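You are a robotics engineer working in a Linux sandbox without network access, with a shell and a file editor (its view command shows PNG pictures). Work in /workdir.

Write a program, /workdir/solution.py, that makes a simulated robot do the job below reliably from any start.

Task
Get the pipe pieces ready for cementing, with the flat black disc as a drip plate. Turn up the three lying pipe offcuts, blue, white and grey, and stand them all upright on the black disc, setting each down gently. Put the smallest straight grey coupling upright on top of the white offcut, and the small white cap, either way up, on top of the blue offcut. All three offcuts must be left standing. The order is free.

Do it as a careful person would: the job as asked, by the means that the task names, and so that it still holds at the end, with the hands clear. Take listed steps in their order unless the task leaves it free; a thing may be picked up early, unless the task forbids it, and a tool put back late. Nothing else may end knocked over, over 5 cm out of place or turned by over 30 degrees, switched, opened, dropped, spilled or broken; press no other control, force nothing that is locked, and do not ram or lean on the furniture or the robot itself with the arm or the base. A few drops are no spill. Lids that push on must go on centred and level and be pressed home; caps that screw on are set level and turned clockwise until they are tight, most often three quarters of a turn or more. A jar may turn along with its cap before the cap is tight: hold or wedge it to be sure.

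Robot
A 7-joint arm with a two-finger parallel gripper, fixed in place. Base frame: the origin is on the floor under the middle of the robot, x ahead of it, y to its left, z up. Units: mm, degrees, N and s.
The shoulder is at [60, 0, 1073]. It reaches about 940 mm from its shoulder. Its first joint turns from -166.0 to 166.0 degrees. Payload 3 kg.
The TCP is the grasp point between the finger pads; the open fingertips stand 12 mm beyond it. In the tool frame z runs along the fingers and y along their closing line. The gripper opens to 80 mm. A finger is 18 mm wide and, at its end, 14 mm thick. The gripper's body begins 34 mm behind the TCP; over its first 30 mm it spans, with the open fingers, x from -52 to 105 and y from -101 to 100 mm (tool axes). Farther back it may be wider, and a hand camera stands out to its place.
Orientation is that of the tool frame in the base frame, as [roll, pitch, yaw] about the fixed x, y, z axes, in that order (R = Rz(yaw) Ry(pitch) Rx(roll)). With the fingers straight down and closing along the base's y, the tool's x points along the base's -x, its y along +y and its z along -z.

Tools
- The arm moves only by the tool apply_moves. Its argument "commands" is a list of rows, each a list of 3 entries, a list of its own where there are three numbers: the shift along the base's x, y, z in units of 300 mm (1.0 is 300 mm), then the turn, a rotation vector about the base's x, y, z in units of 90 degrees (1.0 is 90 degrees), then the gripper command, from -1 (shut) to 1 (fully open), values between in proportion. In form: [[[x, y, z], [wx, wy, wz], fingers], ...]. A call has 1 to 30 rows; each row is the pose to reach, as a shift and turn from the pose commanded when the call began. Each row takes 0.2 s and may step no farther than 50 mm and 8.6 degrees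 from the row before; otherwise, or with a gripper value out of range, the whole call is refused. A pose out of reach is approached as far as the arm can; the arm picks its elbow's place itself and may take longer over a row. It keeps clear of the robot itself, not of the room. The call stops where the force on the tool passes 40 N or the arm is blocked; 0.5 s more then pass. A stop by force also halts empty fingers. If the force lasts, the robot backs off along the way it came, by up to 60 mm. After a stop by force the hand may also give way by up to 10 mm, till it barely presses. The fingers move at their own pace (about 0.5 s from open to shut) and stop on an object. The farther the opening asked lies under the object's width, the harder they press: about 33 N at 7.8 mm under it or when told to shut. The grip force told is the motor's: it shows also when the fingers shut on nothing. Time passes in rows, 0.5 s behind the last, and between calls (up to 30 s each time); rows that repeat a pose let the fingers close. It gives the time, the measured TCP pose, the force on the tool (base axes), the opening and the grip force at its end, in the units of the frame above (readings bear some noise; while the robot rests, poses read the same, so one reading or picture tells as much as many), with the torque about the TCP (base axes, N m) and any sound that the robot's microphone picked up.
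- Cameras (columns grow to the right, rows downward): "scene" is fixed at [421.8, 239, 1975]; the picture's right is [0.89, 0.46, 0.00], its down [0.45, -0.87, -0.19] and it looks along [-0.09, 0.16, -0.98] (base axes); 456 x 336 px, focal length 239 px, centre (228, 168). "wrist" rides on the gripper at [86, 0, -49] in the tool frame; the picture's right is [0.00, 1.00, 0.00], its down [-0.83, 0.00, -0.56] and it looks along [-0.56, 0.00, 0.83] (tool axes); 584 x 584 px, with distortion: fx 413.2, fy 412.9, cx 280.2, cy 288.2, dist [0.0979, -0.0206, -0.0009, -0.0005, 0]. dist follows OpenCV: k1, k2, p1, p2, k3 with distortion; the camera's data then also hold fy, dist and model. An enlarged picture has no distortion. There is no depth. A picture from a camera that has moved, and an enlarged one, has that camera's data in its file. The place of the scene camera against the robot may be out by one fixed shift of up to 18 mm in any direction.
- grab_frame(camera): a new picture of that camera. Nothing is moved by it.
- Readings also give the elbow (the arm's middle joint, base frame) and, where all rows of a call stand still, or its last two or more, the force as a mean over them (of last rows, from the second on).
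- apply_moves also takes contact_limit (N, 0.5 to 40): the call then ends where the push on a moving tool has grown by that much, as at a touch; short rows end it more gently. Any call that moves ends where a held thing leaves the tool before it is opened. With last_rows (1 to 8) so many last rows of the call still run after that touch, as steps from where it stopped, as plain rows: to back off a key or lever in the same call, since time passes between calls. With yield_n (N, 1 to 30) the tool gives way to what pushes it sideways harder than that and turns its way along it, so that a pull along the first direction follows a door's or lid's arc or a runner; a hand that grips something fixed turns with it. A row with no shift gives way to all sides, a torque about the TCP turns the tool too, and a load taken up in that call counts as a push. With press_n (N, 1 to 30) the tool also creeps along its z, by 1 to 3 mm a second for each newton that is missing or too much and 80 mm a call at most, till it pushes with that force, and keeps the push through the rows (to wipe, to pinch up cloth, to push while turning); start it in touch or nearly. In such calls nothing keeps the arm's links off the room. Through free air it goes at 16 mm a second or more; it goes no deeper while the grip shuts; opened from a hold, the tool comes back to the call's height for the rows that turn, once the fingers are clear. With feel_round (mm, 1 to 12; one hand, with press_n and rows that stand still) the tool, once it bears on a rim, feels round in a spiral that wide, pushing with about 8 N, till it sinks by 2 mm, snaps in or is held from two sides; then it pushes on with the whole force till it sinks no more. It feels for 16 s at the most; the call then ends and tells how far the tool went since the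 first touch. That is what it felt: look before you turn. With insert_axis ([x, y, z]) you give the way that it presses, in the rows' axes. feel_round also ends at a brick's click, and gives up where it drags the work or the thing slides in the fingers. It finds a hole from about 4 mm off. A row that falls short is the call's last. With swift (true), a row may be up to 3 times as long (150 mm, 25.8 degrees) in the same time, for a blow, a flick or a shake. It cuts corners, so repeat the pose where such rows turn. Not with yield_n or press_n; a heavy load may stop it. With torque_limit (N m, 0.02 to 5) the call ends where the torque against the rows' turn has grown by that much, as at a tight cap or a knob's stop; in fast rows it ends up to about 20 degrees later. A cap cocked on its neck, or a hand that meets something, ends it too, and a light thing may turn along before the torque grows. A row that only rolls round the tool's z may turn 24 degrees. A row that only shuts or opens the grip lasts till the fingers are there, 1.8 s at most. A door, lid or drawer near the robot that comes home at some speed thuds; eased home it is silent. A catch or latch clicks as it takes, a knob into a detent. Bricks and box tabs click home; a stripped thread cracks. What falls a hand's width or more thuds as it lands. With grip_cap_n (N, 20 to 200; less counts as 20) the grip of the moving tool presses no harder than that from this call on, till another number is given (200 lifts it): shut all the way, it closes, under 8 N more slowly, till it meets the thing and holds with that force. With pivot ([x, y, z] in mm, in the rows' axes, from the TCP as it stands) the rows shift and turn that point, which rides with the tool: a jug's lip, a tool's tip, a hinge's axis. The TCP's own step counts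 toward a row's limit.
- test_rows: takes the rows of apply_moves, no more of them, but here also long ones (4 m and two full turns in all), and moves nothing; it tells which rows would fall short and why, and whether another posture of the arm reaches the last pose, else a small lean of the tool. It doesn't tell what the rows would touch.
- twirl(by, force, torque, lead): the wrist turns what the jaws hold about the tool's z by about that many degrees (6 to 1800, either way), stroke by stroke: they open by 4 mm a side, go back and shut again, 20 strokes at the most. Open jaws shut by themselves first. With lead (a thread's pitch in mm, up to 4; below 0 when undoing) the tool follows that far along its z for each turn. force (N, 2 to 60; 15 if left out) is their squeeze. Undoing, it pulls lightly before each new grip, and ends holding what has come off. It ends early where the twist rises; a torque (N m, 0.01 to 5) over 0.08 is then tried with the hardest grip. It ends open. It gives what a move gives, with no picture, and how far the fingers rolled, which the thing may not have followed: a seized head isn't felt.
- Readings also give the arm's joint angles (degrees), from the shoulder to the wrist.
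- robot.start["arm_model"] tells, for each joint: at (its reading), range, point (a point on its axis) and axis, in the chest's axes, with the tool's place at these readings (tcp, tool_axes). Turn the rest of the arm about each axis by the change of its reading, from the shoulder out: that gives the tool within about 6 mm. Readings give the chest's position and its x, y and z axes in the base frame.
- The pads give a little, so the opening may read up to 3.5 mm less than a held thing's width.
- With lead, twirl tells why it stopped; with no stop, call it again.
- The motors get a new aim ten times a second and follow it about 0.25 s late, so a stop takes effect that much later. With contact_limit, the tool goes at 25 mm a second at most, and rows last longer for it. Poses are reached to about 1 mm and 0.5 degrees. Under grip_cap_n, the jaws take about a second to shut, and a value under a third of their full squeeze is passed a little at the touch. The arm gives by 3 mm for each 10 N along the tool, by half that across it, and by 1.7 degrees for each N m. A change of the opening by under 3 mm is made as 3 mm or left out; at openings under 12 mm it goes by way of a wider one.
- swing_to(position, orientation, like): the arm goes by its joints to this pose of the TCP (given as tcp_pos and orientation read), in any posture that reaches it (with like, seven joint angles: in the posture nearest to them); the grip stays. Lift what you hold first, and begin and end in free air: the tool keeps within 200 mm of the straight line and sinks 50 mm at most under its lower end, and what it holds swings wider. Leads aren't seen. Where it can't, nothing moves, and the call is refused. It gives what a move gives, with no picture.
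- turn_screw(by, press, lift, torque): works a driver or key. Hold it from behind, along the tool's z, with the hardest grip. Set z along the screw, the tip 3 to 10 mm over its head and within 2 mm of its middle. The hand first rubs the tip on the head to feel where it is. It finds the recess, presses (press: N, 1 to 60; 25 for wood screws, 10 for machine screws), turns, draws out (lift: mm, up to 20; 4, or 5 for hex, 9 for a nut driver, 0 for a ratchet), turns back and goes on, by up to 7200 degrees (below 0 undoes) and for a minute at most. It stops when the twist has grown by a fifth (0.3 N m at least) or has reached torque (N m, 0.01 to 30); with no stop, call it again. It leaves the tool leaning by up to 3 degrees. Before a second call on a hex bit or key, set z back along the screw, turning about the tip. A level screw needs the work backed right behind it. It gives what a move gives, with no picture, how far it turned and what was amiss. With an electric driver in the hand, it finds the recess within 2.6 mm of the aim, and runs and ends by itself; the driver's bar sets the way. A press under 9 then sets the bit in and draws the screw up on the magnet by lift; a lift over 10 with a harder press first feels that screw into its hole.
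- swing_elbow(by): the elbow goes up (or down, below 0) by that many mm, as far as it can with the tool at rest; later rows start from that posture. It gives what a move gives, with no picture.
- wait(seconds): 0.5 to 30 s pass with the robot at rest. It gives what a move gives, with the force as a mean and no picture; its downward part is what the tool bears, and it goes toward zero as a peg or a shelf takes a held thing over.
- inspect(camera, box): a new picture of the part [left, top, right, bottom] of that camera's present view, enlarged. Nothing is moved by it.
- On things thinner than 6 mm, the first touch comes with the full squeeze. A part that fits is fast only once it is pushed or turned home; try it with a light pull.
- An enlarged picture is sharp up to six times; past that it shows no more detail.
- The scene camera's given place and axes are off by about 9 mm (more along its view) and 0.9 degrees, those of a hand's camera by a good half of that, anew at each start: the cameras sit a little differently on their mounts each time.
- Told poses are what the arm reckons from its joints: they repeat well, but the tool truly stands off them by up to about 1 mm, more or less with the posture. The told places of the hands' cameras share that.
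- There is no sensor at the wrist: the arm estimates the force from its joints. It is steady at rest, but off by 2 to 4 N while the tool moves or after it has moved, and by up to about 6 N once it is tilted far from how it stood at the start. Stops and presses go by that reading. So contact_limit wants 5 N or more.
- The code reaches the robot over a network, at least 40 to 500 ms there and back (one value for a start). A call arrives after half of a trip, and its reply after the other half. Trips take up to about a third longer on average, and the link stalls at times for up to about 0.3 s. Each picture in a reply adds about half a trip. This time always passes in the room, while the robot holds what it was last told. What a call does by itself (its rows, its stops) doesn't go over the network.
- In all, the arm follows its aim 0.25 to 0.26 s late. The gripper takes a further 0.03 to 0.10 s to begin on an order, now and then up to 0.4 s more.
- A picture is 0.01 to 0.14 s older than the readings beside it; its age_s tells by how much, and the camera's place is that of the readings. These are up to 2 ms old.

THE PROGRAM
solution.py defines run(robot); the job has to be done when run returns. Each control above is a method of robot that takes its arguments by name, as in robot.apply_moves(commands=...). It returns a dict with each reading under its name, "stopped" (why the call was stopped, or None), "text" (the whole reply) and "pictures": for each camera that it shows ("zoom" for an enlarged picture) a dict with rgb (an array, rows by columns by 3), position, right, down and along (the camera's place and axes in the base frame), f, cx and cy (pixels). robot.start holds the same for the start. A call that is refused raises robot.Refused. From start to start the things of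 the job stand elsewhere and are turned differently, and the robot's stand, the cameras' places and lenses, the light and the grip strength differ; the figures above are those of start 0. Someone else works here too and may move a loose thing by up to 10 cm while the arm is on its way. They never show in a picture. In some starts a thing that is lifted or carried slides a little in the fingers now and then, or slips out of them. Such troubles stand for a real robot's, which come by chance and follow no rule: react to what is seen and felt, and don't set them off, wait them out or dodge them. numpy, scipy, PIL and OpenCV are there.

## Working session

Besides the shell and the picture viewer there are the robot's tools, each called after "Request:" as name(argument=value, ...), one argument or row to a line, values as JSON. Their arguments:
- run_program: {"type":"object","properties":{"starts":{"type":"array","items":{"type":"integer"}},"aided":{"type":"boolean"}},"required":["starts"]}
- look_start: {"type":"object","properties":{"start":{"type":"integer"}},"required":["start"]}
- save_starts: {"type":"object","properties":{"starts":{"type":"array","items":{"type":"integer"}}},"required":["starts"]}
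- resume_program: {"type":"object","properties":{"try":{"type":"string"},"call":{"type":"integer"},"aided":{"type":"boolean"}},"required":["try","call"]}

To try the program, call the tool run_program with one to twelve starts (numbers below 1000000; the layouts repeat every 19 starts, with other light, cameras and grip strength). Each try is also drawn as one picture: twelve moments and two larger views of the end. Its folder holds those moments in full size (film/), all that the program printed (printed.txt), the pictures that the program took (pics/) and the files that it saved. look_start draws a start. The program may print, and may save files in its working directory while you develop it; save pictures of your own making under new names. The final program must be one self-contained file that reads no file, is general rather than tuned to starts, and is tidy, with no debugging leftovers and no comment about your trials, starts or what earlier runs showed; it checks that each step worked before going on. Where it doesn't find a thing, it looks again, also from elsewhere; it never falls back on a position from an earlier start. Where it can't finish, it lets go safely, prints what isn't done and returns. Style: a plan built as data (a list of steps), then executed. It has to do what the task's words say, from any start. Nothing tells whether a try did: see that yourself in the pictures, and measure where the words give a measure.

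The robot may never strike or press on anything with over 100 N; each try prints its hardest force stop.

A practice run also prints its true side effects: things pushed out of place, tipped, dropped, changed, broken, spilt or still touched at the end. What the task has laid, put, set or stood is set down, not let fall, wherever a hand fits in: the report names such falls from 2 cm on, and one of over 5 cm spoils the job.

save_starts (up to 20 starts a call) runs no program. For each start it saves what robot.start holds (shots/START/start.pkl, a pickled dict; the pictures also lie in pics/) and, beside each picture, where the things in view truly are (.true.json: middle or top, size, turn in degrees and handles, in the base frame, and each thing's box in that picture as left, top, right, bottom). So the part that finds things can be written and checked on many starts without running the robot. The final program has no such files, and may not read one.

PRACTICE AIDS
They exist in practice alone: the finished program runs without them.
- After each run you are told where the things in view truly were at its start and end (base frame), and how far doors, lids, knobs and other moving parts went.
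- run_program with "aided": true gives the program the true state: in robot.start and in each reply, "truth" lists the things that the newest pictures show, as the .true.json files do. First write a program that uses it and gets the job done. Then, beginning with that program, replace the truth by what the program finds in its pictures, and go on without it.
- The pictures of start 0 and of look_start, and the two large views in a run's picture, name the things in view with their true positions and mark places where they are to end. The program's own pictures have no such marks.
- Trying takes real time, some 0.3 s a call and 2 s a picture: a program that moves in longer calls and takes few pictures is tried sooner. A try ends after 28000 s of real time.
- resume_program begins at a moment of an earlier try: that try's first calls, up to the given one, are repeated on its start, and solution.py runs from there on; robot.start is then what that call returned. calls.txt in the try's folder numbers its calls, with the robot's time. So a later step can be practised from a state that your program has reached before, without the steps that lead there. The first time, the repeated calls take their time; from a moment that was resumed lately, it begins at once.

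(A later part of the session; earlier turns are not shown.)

```bash
cd /workdir/dev; cat p1_base.py p2_plan.py
```

```text
"""Stand three pipe offcuts on the black disc, then put a coupling and a cap on two of them.

Units are mm and degrees in the robot's base frame. A hand pose is (x, y, z, azimuth, tilt) with
the fingers' closing line level: at tilt 0 the fingers point down, and a positive tilt swings
them toward the azimuth, which brings the hand camera underneath.
"""
import itertools
from dataclasses import dataclass, replace
from functools import cached_property

import cv2
import numpy as np
from scipy.ndimage import maximum_filter
from scipy.optimize import least_squares
from scipy.signal import fftconvolve
from scipy.spatial.transform import Rotation


# --------------------------------------------------------------------------- the things and the plan

@dataclass(frozen=True)
class Kind:
    """A sort of tube: outer and inner radius, length and colour."""
    name: str
    radius: float
    bore: float
    length: float
    colour: str


GREY = Kind("grey offcut", 16.0, 13.5, 80.0, "grey")
WHITE = Kind("white offcut", 16.0, 13.5, 100.0, "white")
BLUE = Kind("blue offcut", 16.0, 13.5, 130.0, "blue")
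CAP = Kind("white cap", 17.0, 13.0, 16.0, "white")
COUPLING = Kind("smallest coupling", 14.0, 10.0, 39.0, "grey")
MIDDLE_COUPLING = Kind("middle coupling", 16.5, 12.5, 46.0, "grey")
LARGE_COUPLING = Kind("large coupling", 20.0, 16.0, 56.0, "grey")
DISC = Kind("black disc", 80.0, 75.5, 7.0, "white")      # known by its bright rim
KINDS = (DISC, BLUE, WHITE, GREY, CAP, LARGE_COUPLING, MIDDLE_COUPLING, COUPLING)


@dataclass(frozen=True)
class Step:
    """Stand `thing` upright on `base`; `spot` is (away from the robot, leftward) from its middle."""
    thing: Kind
    base: Kind
    spot: tuple = (0.0, 0.0)


# Far before near and short before tall, so that the hand never reaches across what stands.
PLAN = [
    Step(GREY, DISC, (30.0, 0.0)),
    Step(WHITE, DISC, (-24.0, 40.0)),
    Step(BLUE, DISC, (-24.0, -40.0)),
    Step(COUPLING, WHITE),
    Step(CAP, BLUE),
]

BENCH_HEIGHT, BENCH_DEPTH = 860.0, 550.0
SHELF_FRONT, SHELF_UNDERSIDE = 420.0, 305.0              # from the bench's front edge and top
TRAY_INSIDE, TRAY_OUTSIDE = np.array([146.0, 196.0]), np.array([158.0, 208.0])
TRAY_FLOOR, TRAY_RIM = 4.0, 110.0
CAMERA_PLACE = np.array([86.0, 0.0, -49.0])              # in the tool frame
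CAMERA_LOOK = np.array([-0.563, 0.0, 0.826])
FULL_OPENING = 80.0
FLAT = 0.95                                              # a lying tube's middle over its radius
UP = np.array([0.0, 0.0, 1.0])


class Trouble(Exception):
    """A part of a step did not work; the step can be tried anew."""


# --------------------------------------------------------------------------- geometry

def unit(v):
    return v / np.maximum(np.linalg.norm(v, axis=-1, keepdims=True), 1e-9)


def heading(angle):
    a = np.radians(angle)
    return np.stack([np.cos(a), np.sin(a), np.zeros_like(a)], -1)


def bearing(v):
    return np.degrees(np.arctan2(v[..., 1], v[..., 0]))


def nearest_turn(angle, to, period=360.0):
    return angle + period * np.round((to - angle) / period)


def apart(a, b):
    """Level distance between two points."""
    return float(np.hypot(a[0] - b[0], a[1] - b[1]))


def tool_axes(poses):
    """Rotation matrices of hand poses."""
    ahead, tilt = heading(poses[..., 3]), np.radians(poses[..., 4:5])
    x = -np.cos(tilt) * ahead - np.sin(tilt) * UP
    z = np.sin(tilt) * ahead - np.cos(tilt) * UP
    return np.stack([x, np.cross(z, x), z], -1)


def shifted(pose, by):
    return pose + np.r_[by, 0.0, 0.0]


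def outside_corner(a, b):
    """Signed distance from a corner, given the signed distances from its two faces."""
    return np.hypot(np.maximum(a, 0), np.maximum(b, 0)) + np.minimum(np.maximum(a, b), 0)


@dataclass(frozen=True)
class Tube:
    """A thing's middle and axis, in the base frame or, while it is held, in the tool frame."""
    kind: Kind
    centre: np.ndarray
    axis: np.ndarray

    @property
    def upright(self):
        return abs(self.axis[2]) > 0.9

    @property
    def top(self):
        return self.centre + self.axis * self.kind.length / 2

    @property
    def foot(self):
        return self.centre - self.axis * self.kind.length / 2

    def in_tool(self, origin, axes):
        return Tube(self.kind, (self.centre - origin) @ axes, self.axis @ axes)

    def in_base(self, origin, axes):
        return Tube(self.kind, origin + axes @ self.centre, axes @ self.axis)

    def skin(self, margin=0.0):
        """Points all over the outer wall."""
        side = unit(np.cross(self.axis, np.eye(3)[np.abs(self.axis).argmin()]))
        ring = heading(np.arange(0.0, 360, 30))[:, :2] @ [side, np.cross(side, self.axis)]
        spine = np.linspace(self.foot, self.top, int(self.kind.length / 15) + 2)
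        return (spine[:, None] + (self.kind.radius + margin) * ring).reshape(-1, 3)

    def distance(self, points):
        offset = points - self.centre
        along = offset @ self.axis
        across = np.sqrt(np.maximum((offset ** 2).sum(-1) - along ** 2, 0))
        return outside_corner(across - self.kind.radius, np.abs(along) - self.kind.length / 2)


def standing(kind, foot):
    return Tube(kind, foot + UP * kind.length / 2, UP)


@dataclass(frozen=True)
class Bench:
    """`yaw` points from the front edge to the wall; the edge is `front` from the robot's origin."""
    yaw: float
    front: float
    top: float = BENCH_HEIGHT
    doubt: float = 0.0

    def point(self, depth, along, height=0.0):
        depth, along = np.broadcast_arrays(depth, along)
        return ((self.front + depth)[..., None] * heading(self.yaw)
                + along[..., None] * heading(self.yaw + 90) + (self.top + height) * UP)

    def depth(self, points):
        return points @ heading(self.yaw) - self.front

    def distance(self, points):
        """Distance from the bench top, the wall and the shelf over the bench."""
        depth, height = self.depth(points) + self.doubt, points[..., 2] - self.top
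        shelf = outside_corner(SHELF_FRONT - depth, SHELF_UNDERSIDE - height)
        return np.minimum(np.minimum(height, BENCH_DEPTH - depth), shelf)


@dataclass(frozen=True)
class Tray:
    """`centre` lies on the bench top; `yaw` runs along the short sides."""
    centre: np.ndarray
    yaw: float

    def beyond(self, points, half):
        offset = points - self.centre
        return outside_corner(np.abs(offset @ heading(self.yaw)) - half[0],
                              np.abs(offset @ heading(self.yaw + 90)) - half[1])

    def holds(self, points):
        return self.beyond(points, TRAY_INSIDE) < 0

    def distance(self, points):
        height, inside = points[..., 2] - self.centre[2], self.beyond(points, TRAY_INSIDE)
        walls = outside_corner(np.maximum(-inside, self.beyond(points, TRAY_OUTSIDE)), height - TRAY_RIM)
        return np.minimum(walls, outside_corner(inside, height - TRAY_FLOOR))


class Room:
    """What has been seen so far."""

    def __init__(self, bench):
        self.bench = bench
        self.tray = None
        self.tubes = {}

    def ground(self, points):
        """Height of the surface that a thing at these places would rest on."""
        z = np.full(points.shape[:-1], self.bench.top)
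        if self.tray is not None:
            z = z + TRAY_FLOOR * self.tray.holds(points)
        if DISC in self.tubes:
            off = np.linalg.norm((points - self.tubes[DISC].centre)[..., :2], axis=-1)
            z = z + DISC.length * (off < DISC.radius)
        return z

    def distances(self, points):
        """The points' distances from each solid thing."""
        solids = [self.bench, self.tray, *self.tubes.values()]
        return np.array([solid.distance(points) for solid in solids if solid is not None])


# --------------------------------------------------------------------------- the robot's own shape

def loft(layers, spacing=12.0):
    """Points on the skin of a body whose cross-sections are given as (z, x0, x1, y0, y1)."""
    def steps(a, b, size):
        return np.linspace(a, b, int(np.ceil(size / spacing)) + 1)

    layers = np.array(layers, float)
    cuts = [layers[0]]
    for a, b in zip(layers, layers[1:]):
        cuts += list(steps(a, b, abs(b[0] - a[0]))[1:])
    return np.array([(x, y, z) for i, (z, x0, x1, y0, y1) in enumerate(cuts)
                     for x in steps(x0, x1, x1 - x0) for y in steps(y0, y1, y1 - y0)
                     if i == 0 or x in (x0, x1) or y in (y0, y1)])


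def balls(points, radius):
    return np.c_[points, np.full(len(points), radius)]


FINGER = balls(loft([(12, -9, 9, 0, 14), (-8, -9, 9, 0, 15), (-24, -11, 11, 12, 26),
                     (-34, -11, 11, 12, 26)], 9.0), 1.5)
PALM = np.vstack([
    balls(loft([(-34, -18, 18, -94, 94), (-46, -21, 21, -101, 100), (-94, -31, 31, -104, 102),
                (-118, -30, 30, -104, 102)]), 4.0),
    balls(loft([(-46, -52, -31, -17, 17), (-86, -52, -31, -17, 17)]), 4.0),
    balls(loft([(-47, 94, 96, -21, 21), (-62, 75, 107, -21, 21), (-68, 78, 111, -21, 21),
                (-83, 90, 92, -21, 21)]), 8.0),
    balls(np.linspace((30, 0, -92), (80, 0, -68), 6), 9.0),
    balls(np.linspace((0, 0, -140), (0, 0, -255), 5), 58.0),
    balls(np.array([(0, -65, -135)]), 42.0),
])


def hand_shape(opening, held=None):
    """The hand, with what it holds, as balls (x, y, z, radius with a margin) in the tool frame."""
    finger = FINGER + (0, opening / 2, 0, 0)
    parts = [PALM, finger, finger * (1, -1, 1, 1)]
    if held is not None:
        parts.append(balls(held.skin(), 0.0))
    return np.vstack(parts)


class Arm:
    """The arm's kinematics, to tell beforehand what it reaches and where its wrist will be."""

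    def __init__(self, start):
        model, chest = start["arm_model"], np.array(start["chest axes"])
        self.at, self.range = np.array(model["at"]), np.array(model["range"])
        self.points = np.array(model["point"]) @ chest + start["chest position"]
        self.axes = np.array(model["axis"]) @ chest
        self.tcp = np.array(model["tcp"]) @ chest + start["chest position"]
        self.tool = (np.array(model["tool_axes"]) @ chest).T
        self.shoulder = self.points[1]

    def forward(self, joints):
        turn, shift = np.tile(np.eye(3), (len(joints), 1, 1)), np.zeros((len(joints), 3))
        points, axes = [], []
        for point, axis, angle in zip(self.points, self.axes, (joints - self.at).T):
            points.append(turn @ point + shift)
            axes.append(turn @ axis)
            turn = turn @ Rotation.from_rotvec(np.outer(angle, axis), degrees=True).as_matrix()
            shift = points[-1] - turn @ point
        return turn @ self.tcp + shift, turn @ self.tool, np.stack(points, 1), np.stack(axes, 1)

    def solve(self, poses):
        """Per pose: whether it is reached, joint angles, and points along the wrist and forearm."""
        goal = tool_axes(poses)
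        facing = bearing(poses[:, :3] - 200 * goal[:, :, 2] - self.shoulder)
        joints = np.tile([0.0, 15, 0, 115, 0, 50, 0], (len(poses), 1))
        joints[:, 0], joints[:, 6] = facing, facing - poses[:, 3]
        joints[:, 5] -= poses[:, 4] * np.cos(np.radians(joints[:, 6]))
        lever, spare = 300.0, np.array([5, 5, 5, 14, 10, 4, 8])
        low, high = self.range[:, 0] + spare, self.range[:, 1] - spare
        for rest in np.r_[np.full(14, 0.5), np.zeros(6)]:
            tcp, tool, points, axes = self.forward(joints)
            twist = Rotation.from_matrix(goal @ tool.transpose(0, 2, 1)).as_rotvec()
            error = np.c_[(poses[:, :3] - tcp) / lever, twist][..., None]
            jac = np.concatenate([np.cross(axes, tcp[:, None] - points) / lever, axes], 2)
            pull = -rest * np.radians(joints * (0, 0, 1, 0, 0.3, 0, 0))[..., None]
            gram = jac.transpose(0, 2, 1) @ jac + 2e-3 * np.eye(6)
            step = np.degrees(pull + jac @ np.linalg.solve(gram, error - jac.transpose(0, 2, 1) @ pull))
            joints = np.clip(joints + np.clip(step[..., 0], -25, 25), low, high)
        reached = np.linalg.norm(error[..., 0], axis=1) < 0.006
        wrist, across, forearm = points[:, 5], axes[:, 5], axes[:, 4]
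        links = [wrist, wrist + 70 * across, wrist - 70 * across, wrist - 110 * forearm,
                 wrist - 220 * forearm, points[:, 3]]
        return reached, joints, np.stack(links, 1)


# --------------------------------------------------------------------------- planning of moves

LINK_RADIUS = 68.0
TRAVEL_MARGIN = 14.0


def stretch(a, b, mm, degrees):
    """How many steps of the given size lie between two poses."""
    return max(np.linalg.norm((b - a)[:3]) / mm, np.linalg.norm((b - a)[3:]) / degrees)


def sampled(path, mm=12.0, degrees=5.0):
    legs = [np.linspace(a, b, int(stretch(a, b, mm, degrees)) + 2)[1:] for a, b in zip(path, path[1:])]
    return np.vstack([path[0]] + legs)


def ranked(cost):
    """Indices of the finite costs, the lowest first."""
    return np.argsort(cost)[:np.isfinite(cost).sum()]


class Planner:
    """Finds poses and paths that keep the hand, its load and the arm off the room."""

    def __init__(self, arm, room):
        self.arm, self.room = arm, room
        self.random = np.random.default_rng(0)

    def gaps(self, poses, shape):
        """The hand's distance from each solid thing (rows) at each pose (columns)."""
        points = poses[:, None, :3] + shape[:, :3] @ tool_axes(poses).transpose(0, 2, 1)
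        return (self.room.distances(points) - shape[:, 3]).min(2)

    def gap(self, poses, shape):
        return self.gaps(poses, shape).min(0)

    def strain(self, poses):
        """How awkward each pose is for the arm; infinite where it is out of reach or in the way."""
        reached, joints, links = self.arm.solve(poses)
        clear = self.room.distances(links).min((0, 2)) > LINK_RADIUS
        to_limit = np.minimum(joints - self.arm.range[:, 0], self.arm.range[:, 1] - joints)
        cost = (np.maximum(0, 1 - to_limit / 35) ** 2).sum(1) + (joints[:, 2] / 45) ** 2 + (joints[:, 4] / 90) ** 2
        return np.where(reached & clear, cost, np.inf)

    def rate(self, outer, inner, shape):
        """Cost of going straight between each outer and inner pose; infinite where that fails."""
        cost = self.strain(inner)
        for part in np.linspace(0, 1, 6):
            alive = np.flatnonzero(np.isfinite(cost))
            if not len(alive):
                break
            poses = inner[alive] + part * (outer - inner)[alive]
            gaps = self.gaps(poses, shape)
            cost[alive] += np.where(gaps.min(0) > 0, (np.clip(1 - gaps / 15, 0, 1) ** 2).sum(0), np.inf)
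            if part == 1:
                cost[alive] = (cost[alive] + self.strain(poses)) / 2
        return cost

    def azimuths(self, point, step=15.0):
        """The hand's azimuths that the last joint allows at this place."""
        return bearing(point - self.arm.shoulder) + np.arange(-105.0, 196.0, step)

    def passable(self, path, shape):
        """Whether a path keeps its distance; next to its ends it may be as close as they are."""
        poses = sampled(path)
        ends = np.minimum(self.gap(poses[[0, -1]], shape), TRAVEL_MARGIN) - 1.0
        moved = np.r_[0, np.cumsum(np.linalg.norm(np.diff(poses, axis=0) * (1, 1, 1, 2, 2), axis=1))]
        allowed = [end + np.maximum(way - 60, 0) / 5 for end, way in zip(ends, (moved, moved[-1] - moved))]
        need = np.minimum(TRAVEL_MARGIN, np.minimum(*allowed))
        for part in (slice(2, None, 4), slice(None)):
            if np.any(self.gap(poses[part], shape) < need[part]):
                return False
        return bool(np.isfinite(self.strain(poses[2:-1:2])).all()) if len(poses) > 3 else True

    def routes(self, start, goal, shape):
        """Clear paths from start to goal, the low and direct ones first."""
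        return (path for path in self.route_ideas(start, goal) if self.passable(path, shape))

    def route_ideas(self, start, goal):
        back = -heading(self.room.bench.yaw)
        yield [start, goal]
        for height, retreat in sorted(itertools.product((15, 35, 60, 90, 130, 180), (0, 70, 150)),
                                      key=lambda pair: pair[0] + 0.8 * pair[1]):
            ends = []
            for pose in (start, goal):
                drawn = shifted(pose, back * np.clip(self.room.bench.depth(pose[:3]) - 150, 0, retreat))
                ends.append([pose, drawn, shifted(drawn, height * UP)])
            yield ends[0] + ends[1][::-1]
            level = max(start[2], goal[2]) + height - 15
            ends[0][2], ends[1][2] = (np.r_[end[2][:2], level, end[2][3:]] for end in ends)
            yield ends[0] + ends[1][::-1]
        for _ in range(300):
            ends = []
            for pose in (start, goal):
                away = self.random.uniform(0, 120) * unit(self.random.normal(size=3) + 1.5 * UP + back)
                ends.append(shifted(pose, away * (1, 1, away[2] > 0)))
            middle = (ends[0] + ends[1]) / 2 + self.random.normal(size=5) * (70, 70, 0, 25, 15)
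            middle[2] += self.random.uniform(0, 200)
            yield [start, ends[0], middle, ends[1], goal]

    def viewpoints(self, target, distance, shape, start, azimuth=None):
        """Poses from which the hand camera looks down at the target, the best first."""
        poses = np.array([(0, 0, 0, az, tilt) for az in self.azimuths(target)
                          for tilt in (-60, -50, -42, -34, -22, -10, 2, 14)], float)
        axes = tool_axes(poses)
        look = axes @ CAMERA_LOOK
        poses[:, :3] = target - distance * look - axes @ CAMERA_PLACE
        clear = self.gap(poses, shape) > 20
        poses, slant = poses[clear], np.degrees(np.arccos(-look[clear, 2]))
        if not len(poses):
            return poses
        turn = np.abs(poses[:, 3] - start[3]) / 150 if azimuth is None else np.abs(poses[:, 3] - azimuth) / 30
        cost = self.strain(poses) + (slant / 25) ** 2 + turn
        return poses[ranked(cost)]


# --------------------------------------------------------------------------- planning of grips

HOVER = 65.0


@dataclass(frozen=True)
class Grip:
    """`lean` is the hand's tilt once the thing is upright, `depth` the pads' distance from its top."""
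    lean: float
    depth: float
    opening: float


def grips(kind, leans):
    deepest = min(20.0, kind.length / 3.5)
    for spare, depth in ((14.0, deepest), (9.0, deepest * 0.7)):
        for lean in leans:
            yield Grip(lean, depth, 2 * kind.radius + spare)


def pick_poses(tube, grip, azimuths):
    """Hand poses that take the tube in this grip."""
    if tube.upright:
        tilt, ups = grip.lean, np.tile(UP, (len(azimuths), 1))
    else:
        side = 1.0 if grip.lean > 0 else -1.0
        tilt = grip.lean - 90 * side
        turns = bearing(tube.axis) + np.arange(-540.0, 541.0, 180.0)
        azimuths = turns[(turns >= azimuths[0]) & (turns <= azimuths[-1])]
        ups = side * heading(azimuths)
    places = tube.centre + ups * (tube.kind.length / 2 - grip.depth)
    ground = tube.centre[2] - (tube.kind.length / 2 if tube.upright else tube.kind.radius * FLAT)
    fingertips = (FINGER[:, :3] @ tool_axes(np.r_[0, 0, 0, 0, tilt])[2]).min()
    places[:, 2] = np.maximum(places[:, 2], ground - fingertips + 2.5)
    return np.c_[places, azimuths, np.full(len(azimuths), tilt)]


def as_held(tube, grip, origin, axes):
    """The tube in the tool frame, its axis pointing to the end that is to be on top."""
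    held = tube.in_tool(origin, axes)
    up = tool_axes(np.r_[0, 0, 0, 0, grip.lean])[2]
    axis = unit(held.axis * (1, 0, 1)) * np.sign(held.axis @ up)
    return Tube(tube.kind, held.centre * (1, 0, 1), axis)


def place_poses(held, centres, azimuths, upright=True):
    """Hand poses that bring the held thing's middle to these places, standing or lying."""
    tilt = np.degrees(np.arctan2(-held.axis[0], -held.axis[2]))
    if not upright:
        tilt -= 90 * np.sign(tilt)
    poses = np.c_[centres, azimuths, np.full(len(azimuths), tilt)]
    poses[:, :3] -= tool_axes(poses) @ held.centre
    return poses


def standoff(poses):
    """Where the hand waits before setting down, and goes afterwards: drawn back if it leans."""
    back = -45 * np.sign(poses[..., 4:5]) * heading(poses[..., 3]) + 16 * UP
    away = np.where(np.abs(poses[..., 4:5]) > 25, back, 50 * UP)
    return np.concatenate([poses[..., :3] + away, poses[..., 3:]], -1)
```

```bash
cd /workdir/dev; cat p3_picture.py p4_vision.py
```

```text
# --------------------------------------------------------------------------- pictures

def sample(image, pixels):
    """Interpolated image values at an array of pixel places."""
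    count = pixels[..., 0].size
    maps = np.resize(pixels.astype(np.float32), (count // 1024 + 1, 1024, 2))
    values = cv2.remap(image, maps, None, cv2.INTER_LINEAR, borderMode=cv2.BORDER_REPLICATE)
    return values.reshape(-1, *image.shape[2:])[:count].reshape(pixels.shape[:-1] + image.shape[2:])


def smooth(image, sigma):
    return cv2.GaussianBlur(image, (0, 0), sigma)


class Picture:
    """A picture with its camera; `hand` is the tool's (origin, axes, opening) if it rides on it."""

    def __init__(self, data, hand=None):
        self.data, self.hand = data, hand
        self.told_origin = np.array(data["position"]) if hand is None else hand[0] + hand[1] @ CAMERA_PLACE
        told = np.c_[data["right"], data["down"], data["along"]]
        self.told_axes = Rotation.from_matrix(told).as_matrix()
        self.size = np.array(data["rgb"].shape[1::-1])
        self.slope_cache = {}
        self.correct(np.zeros(6))

    def correct(self, mount):
        """Apply the camera's mounting error: a shift and a turn in its own axes."""
        self.origin = self.told_origin + self.told_axes @ mount[:3]
        self.axes = self.told_axes @ Rotation.from_rotvec(mount[3:], degrees=True).as_matrix()

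    def project(self, points):
        local = (points - self.origin) @ self.axes
        depth = np.maximum(local[..., 2], 1.0)
        a, b = np.clip(local[..., 0] / depth, -1.6, 1.6), np.clip(local[..., 1] / depth, -1.6, 1.6)
        k1, k2, p1, p2 = self.data.get("dist", np.zeros(5))[:4]
        r2 = a * a + b * b
        grow = 1 + (k1 + k2 * r2) * r2 + 2 * (p1 * b + p2 * a)
        return np.stack([self.data["cx"] - 0.5 + self.data["f"] * (a * grow + p2 * r2),
                         self.data["cy"] - 0.5 + self.data.get("fy", self.data["f"]) * (b * grow + p1 * r2)], -1)

    def pixel_size(self, point):
        return np.linalg.norm(point - self.origin) / self.data["f"]

    def cover(self, mask, points):
        if ((points - self.origin) @ self.axes[:, 2]).min() > 15:
            cv2.fillConvexPoly(mask, cv2.convexHull(self.project(points).round().astype(np.int32)), 0)

    @cached_property
    def open_view(self):
        """1 where the room shows, 0 at the border and behind the fingers."""
        mask = np.zeros(self.size[::-1], np.float32)
        mask[3:-3, 3:-3] = 1
        if self.hand is not None:
            origin, axes, opening = self.hand
            finger = FINGER[:, :3] * 1.1 + (0, opening / 2 + 1, 0)
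            for side in (1, -1):
                self.cover(mask, origin + finger * (1, side, 1) @ axes.T)
        return mask

    def view_past(self, tubes):
        """The open view without what these tubes hide."""
        mask = self.open_view.copy()
        for tube in tubes:
            self.cover(mask, tube.skin(1.0))
        return mask

    def shows(self, pixels):
        return sample(self.open_view, pixels) > 0.99

    @cached_property
    def tones(self):
        """Log brightness and warmth (red over blue), whose steps do not depend on the exposure."""
        r, g, b = np.log(self.data["rgb"].astype(np.float32) + 12).transpose(2, 0, 1)
        return np.dstack([(r + g + b) / 3, 3 * smooth(r - b, 1.0)])

    def slopes(self, blur):
        """Change of brightness and warmth per pixel, rightward and downward."""
        if blur not in self.slope_cache:
            down, right = np.gradient(smooth(self.tones, blur), axis=(0, 1))
            self.slope_cache[blur] = np.dstack([right, down]) * (2.5 * blur)
        return self.slope_cache[blur]


def find_bench(pictures, near=None):
    """The bench by its two long edges: the floor before it is warmer, the wall behind it lighter."""
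    if near is None:
        yaws, fronts, reach, top = np.arange(-120, 120, 1.5), np.arange(200, 620, 8.0), 18, BENCH_HEIGHT
    else:
        yaws, fronts, reach, top = near.yaw + np.arange(-3, 3.1, 0.2), near.front + np.arange(-40, 41, 2.0), 4, near.top
    edges = ((0.0, 1, -0.54), (BENCH_DEPTH, 0, 0.7))      # depth, tone and its step toward the wall
    votes = np.zeros((len(yaws), len(fronts)))
    for (i, yaw), picture, (depth, tone, step) in itertools.product(enumerate(yaws), pictures, edges):
        line = Bench(yaw, depth, top).point(fronts[:, None], np.arange(-700, 700, 12.0))
        before, behind = (picture.project(line + way * heading(yaw)) for way in (-reach, reach))
        change = (sample(picture.tones, behind) - sample(picture.tones, before))[..., tone] / step
        votes[i] += (np.clip(change, 0, 1) ** 2 * picture.shows(before) * picture.shows(behind)).sum(1)
    i, j = np.unravel_index(votes.argmax(), votes.shape)
    return Bench(yaws[i], fronts[j], top)


# --------------------------------------------------------------------------- fitting models to edges

STILL = np.zeros(3)
NEAR_END, FAR_END = slice(-30), slice(-30, -20)          # among the pieces of an outline


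@dataclass(frozen=True)
class Fit:
    """How well edges bear a tube out (0 to 1), overall and at its weaker end, and its share in view."""
    tube: Tube
    support: float
    ends: float
    share: float

    @property
    def good(self):
        return self.support > 0.42 and self.share > 0.3 and (self.tube.upright or self.ends > 0.33)


def outline(kind, centres, axes, eye):
    """Pieces of the edges that tubes show to the eye: their middles, and the way along each."""
    radius, half = 0.988 * kind.radius, kind.length / 2
    along = ((eye - centres) * axes).sum(-1, keepdims=True)
    axes, along = axes * np.where(along < 0, -1, 1), np.abs(along)
    across = eye - centres - along * axes + 1e-3
    limb = np.arccos(np.minimum(radius / np.linalg.norm(across, axis=-1, keepdims=True), 1))
    count = 24 if kind.radius < 50 else 72
    circle, spread = np.linspace(-np.pi, np.pi, count, endpoint=False), np.linspace(-0.9, 0.9, 10)
    open_end, step = along > half, 2 * np.pi / count
    parts = [  # height, radius, angle from the eye's side, length round the tube and length along it
        (half, radius, circle, radius * step * (open_end | (np.abs(circle) < limb)), 0.0),
        (half, 0.988 * kind.bore, circle, kind.bore * step * open_end, 0.0),
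        (-half, radius, limb * spread, radius * limb / 5, 0.0),
        (half * spread, radius, limb, 0.0, half / 5 * (limb > 0)),
        (half * spread, radius, -limb, 0.0, half / 5 * (limb > 0)),
    ]
    parts = [np.broadcast_arrays(*part, limb)[:5] for part in parts]
    height, out, angle, round_it, along_it = np.concatenate(parts, axis=-1)[..., None]
    axes, front = axes[:, None], unit(across)[:, None]
    side, cos, sin = np.cross(axes, front), np.cos(angle), np.sin(angle)
    return (centres[:, None] + height * axes + out * (cos * front + sin * side),
            round_it * (cos * side - sin * front) + along_it * axes)


def edge_support(picture, points, ways, blur, view):
    """For each piece: how clear an edge runs along it, its weight, and whether it is in view."""
    pixels = picture.project(points)
    run = picture.project(points + 0.1 * ways) - pixels
    length = np.linalg.norm(run, axis=-1)
    right, down = (run / (length[..., None] + 1e-9)).transpose(2, 0, 1)[..., None]
    slopes = sample(picture.slopes(blur), pixels)
    crossing = np.linalg.norm(slopes[..., :2] * down - slopes[..., 2:] * right, axis=-1)
    running = np.linalg.norm(slopes[..., :2] * right + slopes[..., 2:] * down, axis=-1)
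    return crossing / (crossing + 2 * running + 0.12), np.sqrt(length), sample(view, pixels)


def evidence(support, weight, seen, counted=1.0):
    """Mean support of the counted pieces; a hidden one gets as much as a chance edge would."""
    weight = weight * counted
    return (weight * (seen * support + (1 - seen) * 0.25)).sum(1) / (weight.sum(1) + 1e-9)


def best_fit(judge, count):
    """The `count` numbers in -1..1 that judge(tries, blur) rates highest, bred from the best of many."""
    random = np.random.default_rng(0)
    tries = random.uniform(-1, 1, (150 * count ** 2, count))
    tries[::4] *= 0.25
    for blur in (3.0, 3.0, 2.0, 2.0, 1.4, 1.4, 1.0, 1.0, 1.0):
        best = tries[np.argsort(-judge(tries, blur))[:24]]
        a, b, c = best[random.integers(24, size=(3, 60 * count))]
        tries = np.clip(np.vstack([best, a + random.uniform(0.2, 1.0, (len(a), 1)) * (b - c)]), -1, 1)
    return best[:1]


def fit_tube(picture, guess, moves, view, doubt=0.0):
    """Fit a tube to the edges. Each move is a largest (shift, turn), and costs `doubt` in full."""
    moves = np.array([np.r_[shift, turn] for shift, turn in moves])

    def moved(amounts):
        change = amounts @ moves
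        return guess.centre + change[:, :3], Rotation.from_rotvec(change[:, 3:], degrees=True).apply(guess.axis)

    def pieces(amounts, blur):
        return edge_support(picture, *outline(guess.kind, *moved(amounts), picture.origin), blur, view)

    counted = pieces(np.zeros((1, len(moves))), 1.0)[2]
    best = best_fit(lambda tries, blur: evidence(*pieces(tries, blur), counted) - doubt * np.abs(tries).sum(1),
                    len(moves))
    (centre,), (axis,) = moved(best)
    (support,), (weight,), (seen,) = pieces(best, 1.0)
    share = weight * seen / weight.sum()
    ends = [support[end] @ share[end] / share[end].sum() for end in (NEAR_END, FAR_END) if share[end].sum() > 0.05]
    return Fit(Tube(guess.kind, centre, axis), support @ share / max(share.sum(), 1e-3),
               min(ends, default=0.0), share.sum())


def refit(picture, tube, reach, view):
    """Fit a tube that rests within `reach` of where it was."""
    moves = [(reach * heading(0.0), STILL), (reach * heading(90.0), STILL)]
    return fit_tube(picture, tube, moves + [(STILL, 8 * UP)] * (not tube.upright), view)


def fit_load(picture, held):
    """Fit the held thing; that it has slid or swung round the pads is believed only on clear signs."""
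    origin, axes, _ = picture.hand
    tube, closing = held.in_base(origin, axes), axes[:, 1]
    across = np.cross(closing, tube.axis)
    firm = [(2 * way, STILL) for way in (tube.axis, across, closing)]
    loose = [(min(20, tube.kind.length / 2) * tube.axis, STILL), (6 * across, STILL), firm[2],
             (np.radians(20) * np.cross(closing, tube.centre - origin), 20 * closing)]
    near, far = (fit_tube(picture, tube, moves, picture.open_view, 0.02) for moves in (firm, loose))
    fit = far if far.support > near.support + 0.05 else near
    return replace(fit, tube=fit.tube.in_tool(origin, axes))


def solve_mount(sightings, height):
    """The camera's mounting error and a thing's middle, from (picture, middle in camera axes) pairs."""
    def errors(x):
        rows = [x[:3] / 8, x[3:6] / 0.5, (x[8:] - height) / 2]
        for picture, seen in sightings:
            picture.correct(x[:6])
            ray, off = unit(seen), (x[6:] - picture.origin) @ picture.axes - seen
            rows += [np.cross(ray, off) / 0.3, [ray @ off / (0.006 * seen[2])]]
        return np.concatenate(rows)

    picture, seen = sightings[0]
    fit = least_squares(errors, np.r_[np.zeros(6), picture.origin + picture.axes @ seen])
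    return fit.x[:6], fit.x[6:], np.abs(errors(fit.x)[7:]).max()


# --------------------------------------------------------------------------- searching the bench

def edge_map(views, area, step):
    """Edges seen on a level grid, as complex numbers whose angle is twice the edge's direction."""
    total, count = 0.0, 0.0
    for picture, view in views:
        pixels = picture.project(area)
        down, across = np.gradient(smooth(sample(picture.tones, pixels), 1.0), axis=(0, 1))
        way, seen = across - 1j * down, sample(view, pixels)
        total = total + seen * (way ** 2).sum(-1) / ((np.abs(way) ** 2).sum(-1) + 0.002 * step)
        count = count + seen
    return total / np.maximum(count, 1), count > 0


def circle_line(radius):
    points = radius * np.exp(2j * np.pi * np.arange(0, 1, 0.1 / radius))
    return points, 1j * points / radius


def box_line(half):
    corners = np.array([1, -1, -1, 1, 1]) * half[0] + 1j * np.array([1, 1, -1, -1, 1]) * half[1]
    points = np.concatenate([np.linspace(a, b, 2 * int(max(half)), endpoint=False)
                             for a, b in zip(corners, corners[1:])])
    ways = np.roll(points, -1) - points
    return points, ways / np.abs(ways)


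def match_lines(views, room, height, lines, turns, step, count):
    """The `count` best (place, direction) matches of level lines at this height over the ground."""
    bench = room.bench
    area = bench.point(np.arange(-20.0, BENCH_DEPTH, step)[:, None], np.arange(-850.0, 850, step))
    coarse = area[::8, ::8] + height * UP
    seen = np.flatnonzero(np.any([picture.shows(picture.project(coarse)) for picture, _ in views], axis=(0, 1)))
    if len(seen) < 2:
        return []
    area = area[:, 8 * seen[0]:8 * seen[-1]]
    area[..., 2] = room.ground(area) + height
    edges, _ = edge_map(views, area, step)
    points, ways = map(np.concatenate, zip(*lines))
    size, scores = int(np.abs(points).max() / step) + 2, []
    for turn in np.exp(1j * np.radians(turns)):
        cells = np.round(size * (1 + 1j) - points * turn / step)
        kernel = np.zeros((2 * size + 1, 2 * size + 1), np.complex64)
        np.add.at(kernel, (cells.real.astype(int), cells.imag.astype(int)), np.conj(ways * turn) ** 2 / len(ways))
        scores.append(fftconvolve(edges, kernel, mode="same").real)
    best = np.max(scores, axis=0)
    peaks = np.argwhere((best == maximum_filter(best, int(24 / step))) & (best > 0.15))
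    peaks = peaks[np.argsort(-best[tuple(peaks.T)])[:count]]
    return [(area[i, j], bench.yaw + turns[np.argmax([score[i, j] for score in scores])]) for i, j in peaks]


def search(picture, kind, room, view):
    """Fits of the thing wherever the picture hints at it, standing or lying."""
    views, guesses = [(picture, view)], []
    rings = [circle_line(kind.radius), circle_line(kind.bore)]
    for top, _ in match_lines(views, room, kind.length, rings, [0.0], 1.2, 3):
        guesses.append(Tube(kind, top - UP * kind.length / 2, UP))
    if kind != DISC:
        box = [box_line((kind.length / 2, kind.radius))]
        for centre, turn in match_lines(views, room, FLAT * kind.radius, box, np.arange(0.0, 180, 6), 2.5, 3):
            guesses.append(Tube(kind, centre, heading(turn)))
    return [refit(picture, guess, 5 if guess.upright else 10, view) for guess in guesses]


def find_tray(pictures, room):
    """The tray by the two edges of its rim, or None."""
    lines = [box_line(TRAY_INSIDE), box_line(TRAY_OUTSIDE)]
    views = [(picture, picture.open_view) for picture in pictures]
    points, ways = (np.concatenate(part)[::12] for part in zip(*lines))
    for centre, yaw in match_lines(views, Room(room.bench), TRAY_RIM, lines, np.arange(0.0, 180, 2.5), 3.0, 1):
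        def judge(tries, blur):
            ahead, left = (heading(yaw + 3 * tries[:, 2] + turn)[:, None] for turn in (0, 90))
            places, runs = (part.real[:, None] * ahead + part.imag[:, None] * left for part in (points, ways))
            places = places + (centre + tries * (8, 8, 0))[:, None]
            return sum(evidence(*edge_support(picture, places, runs, 1.5 * blur, view)) for picture, view in views)

        best = best_fit(judge, 3)
        print("tray evidence", judge(best, 1.0))
        return Tray(centre + best[0] * (8, 8, 0) - TRAY_RIM * UP, yaw + 3 * best[0, 2])
```

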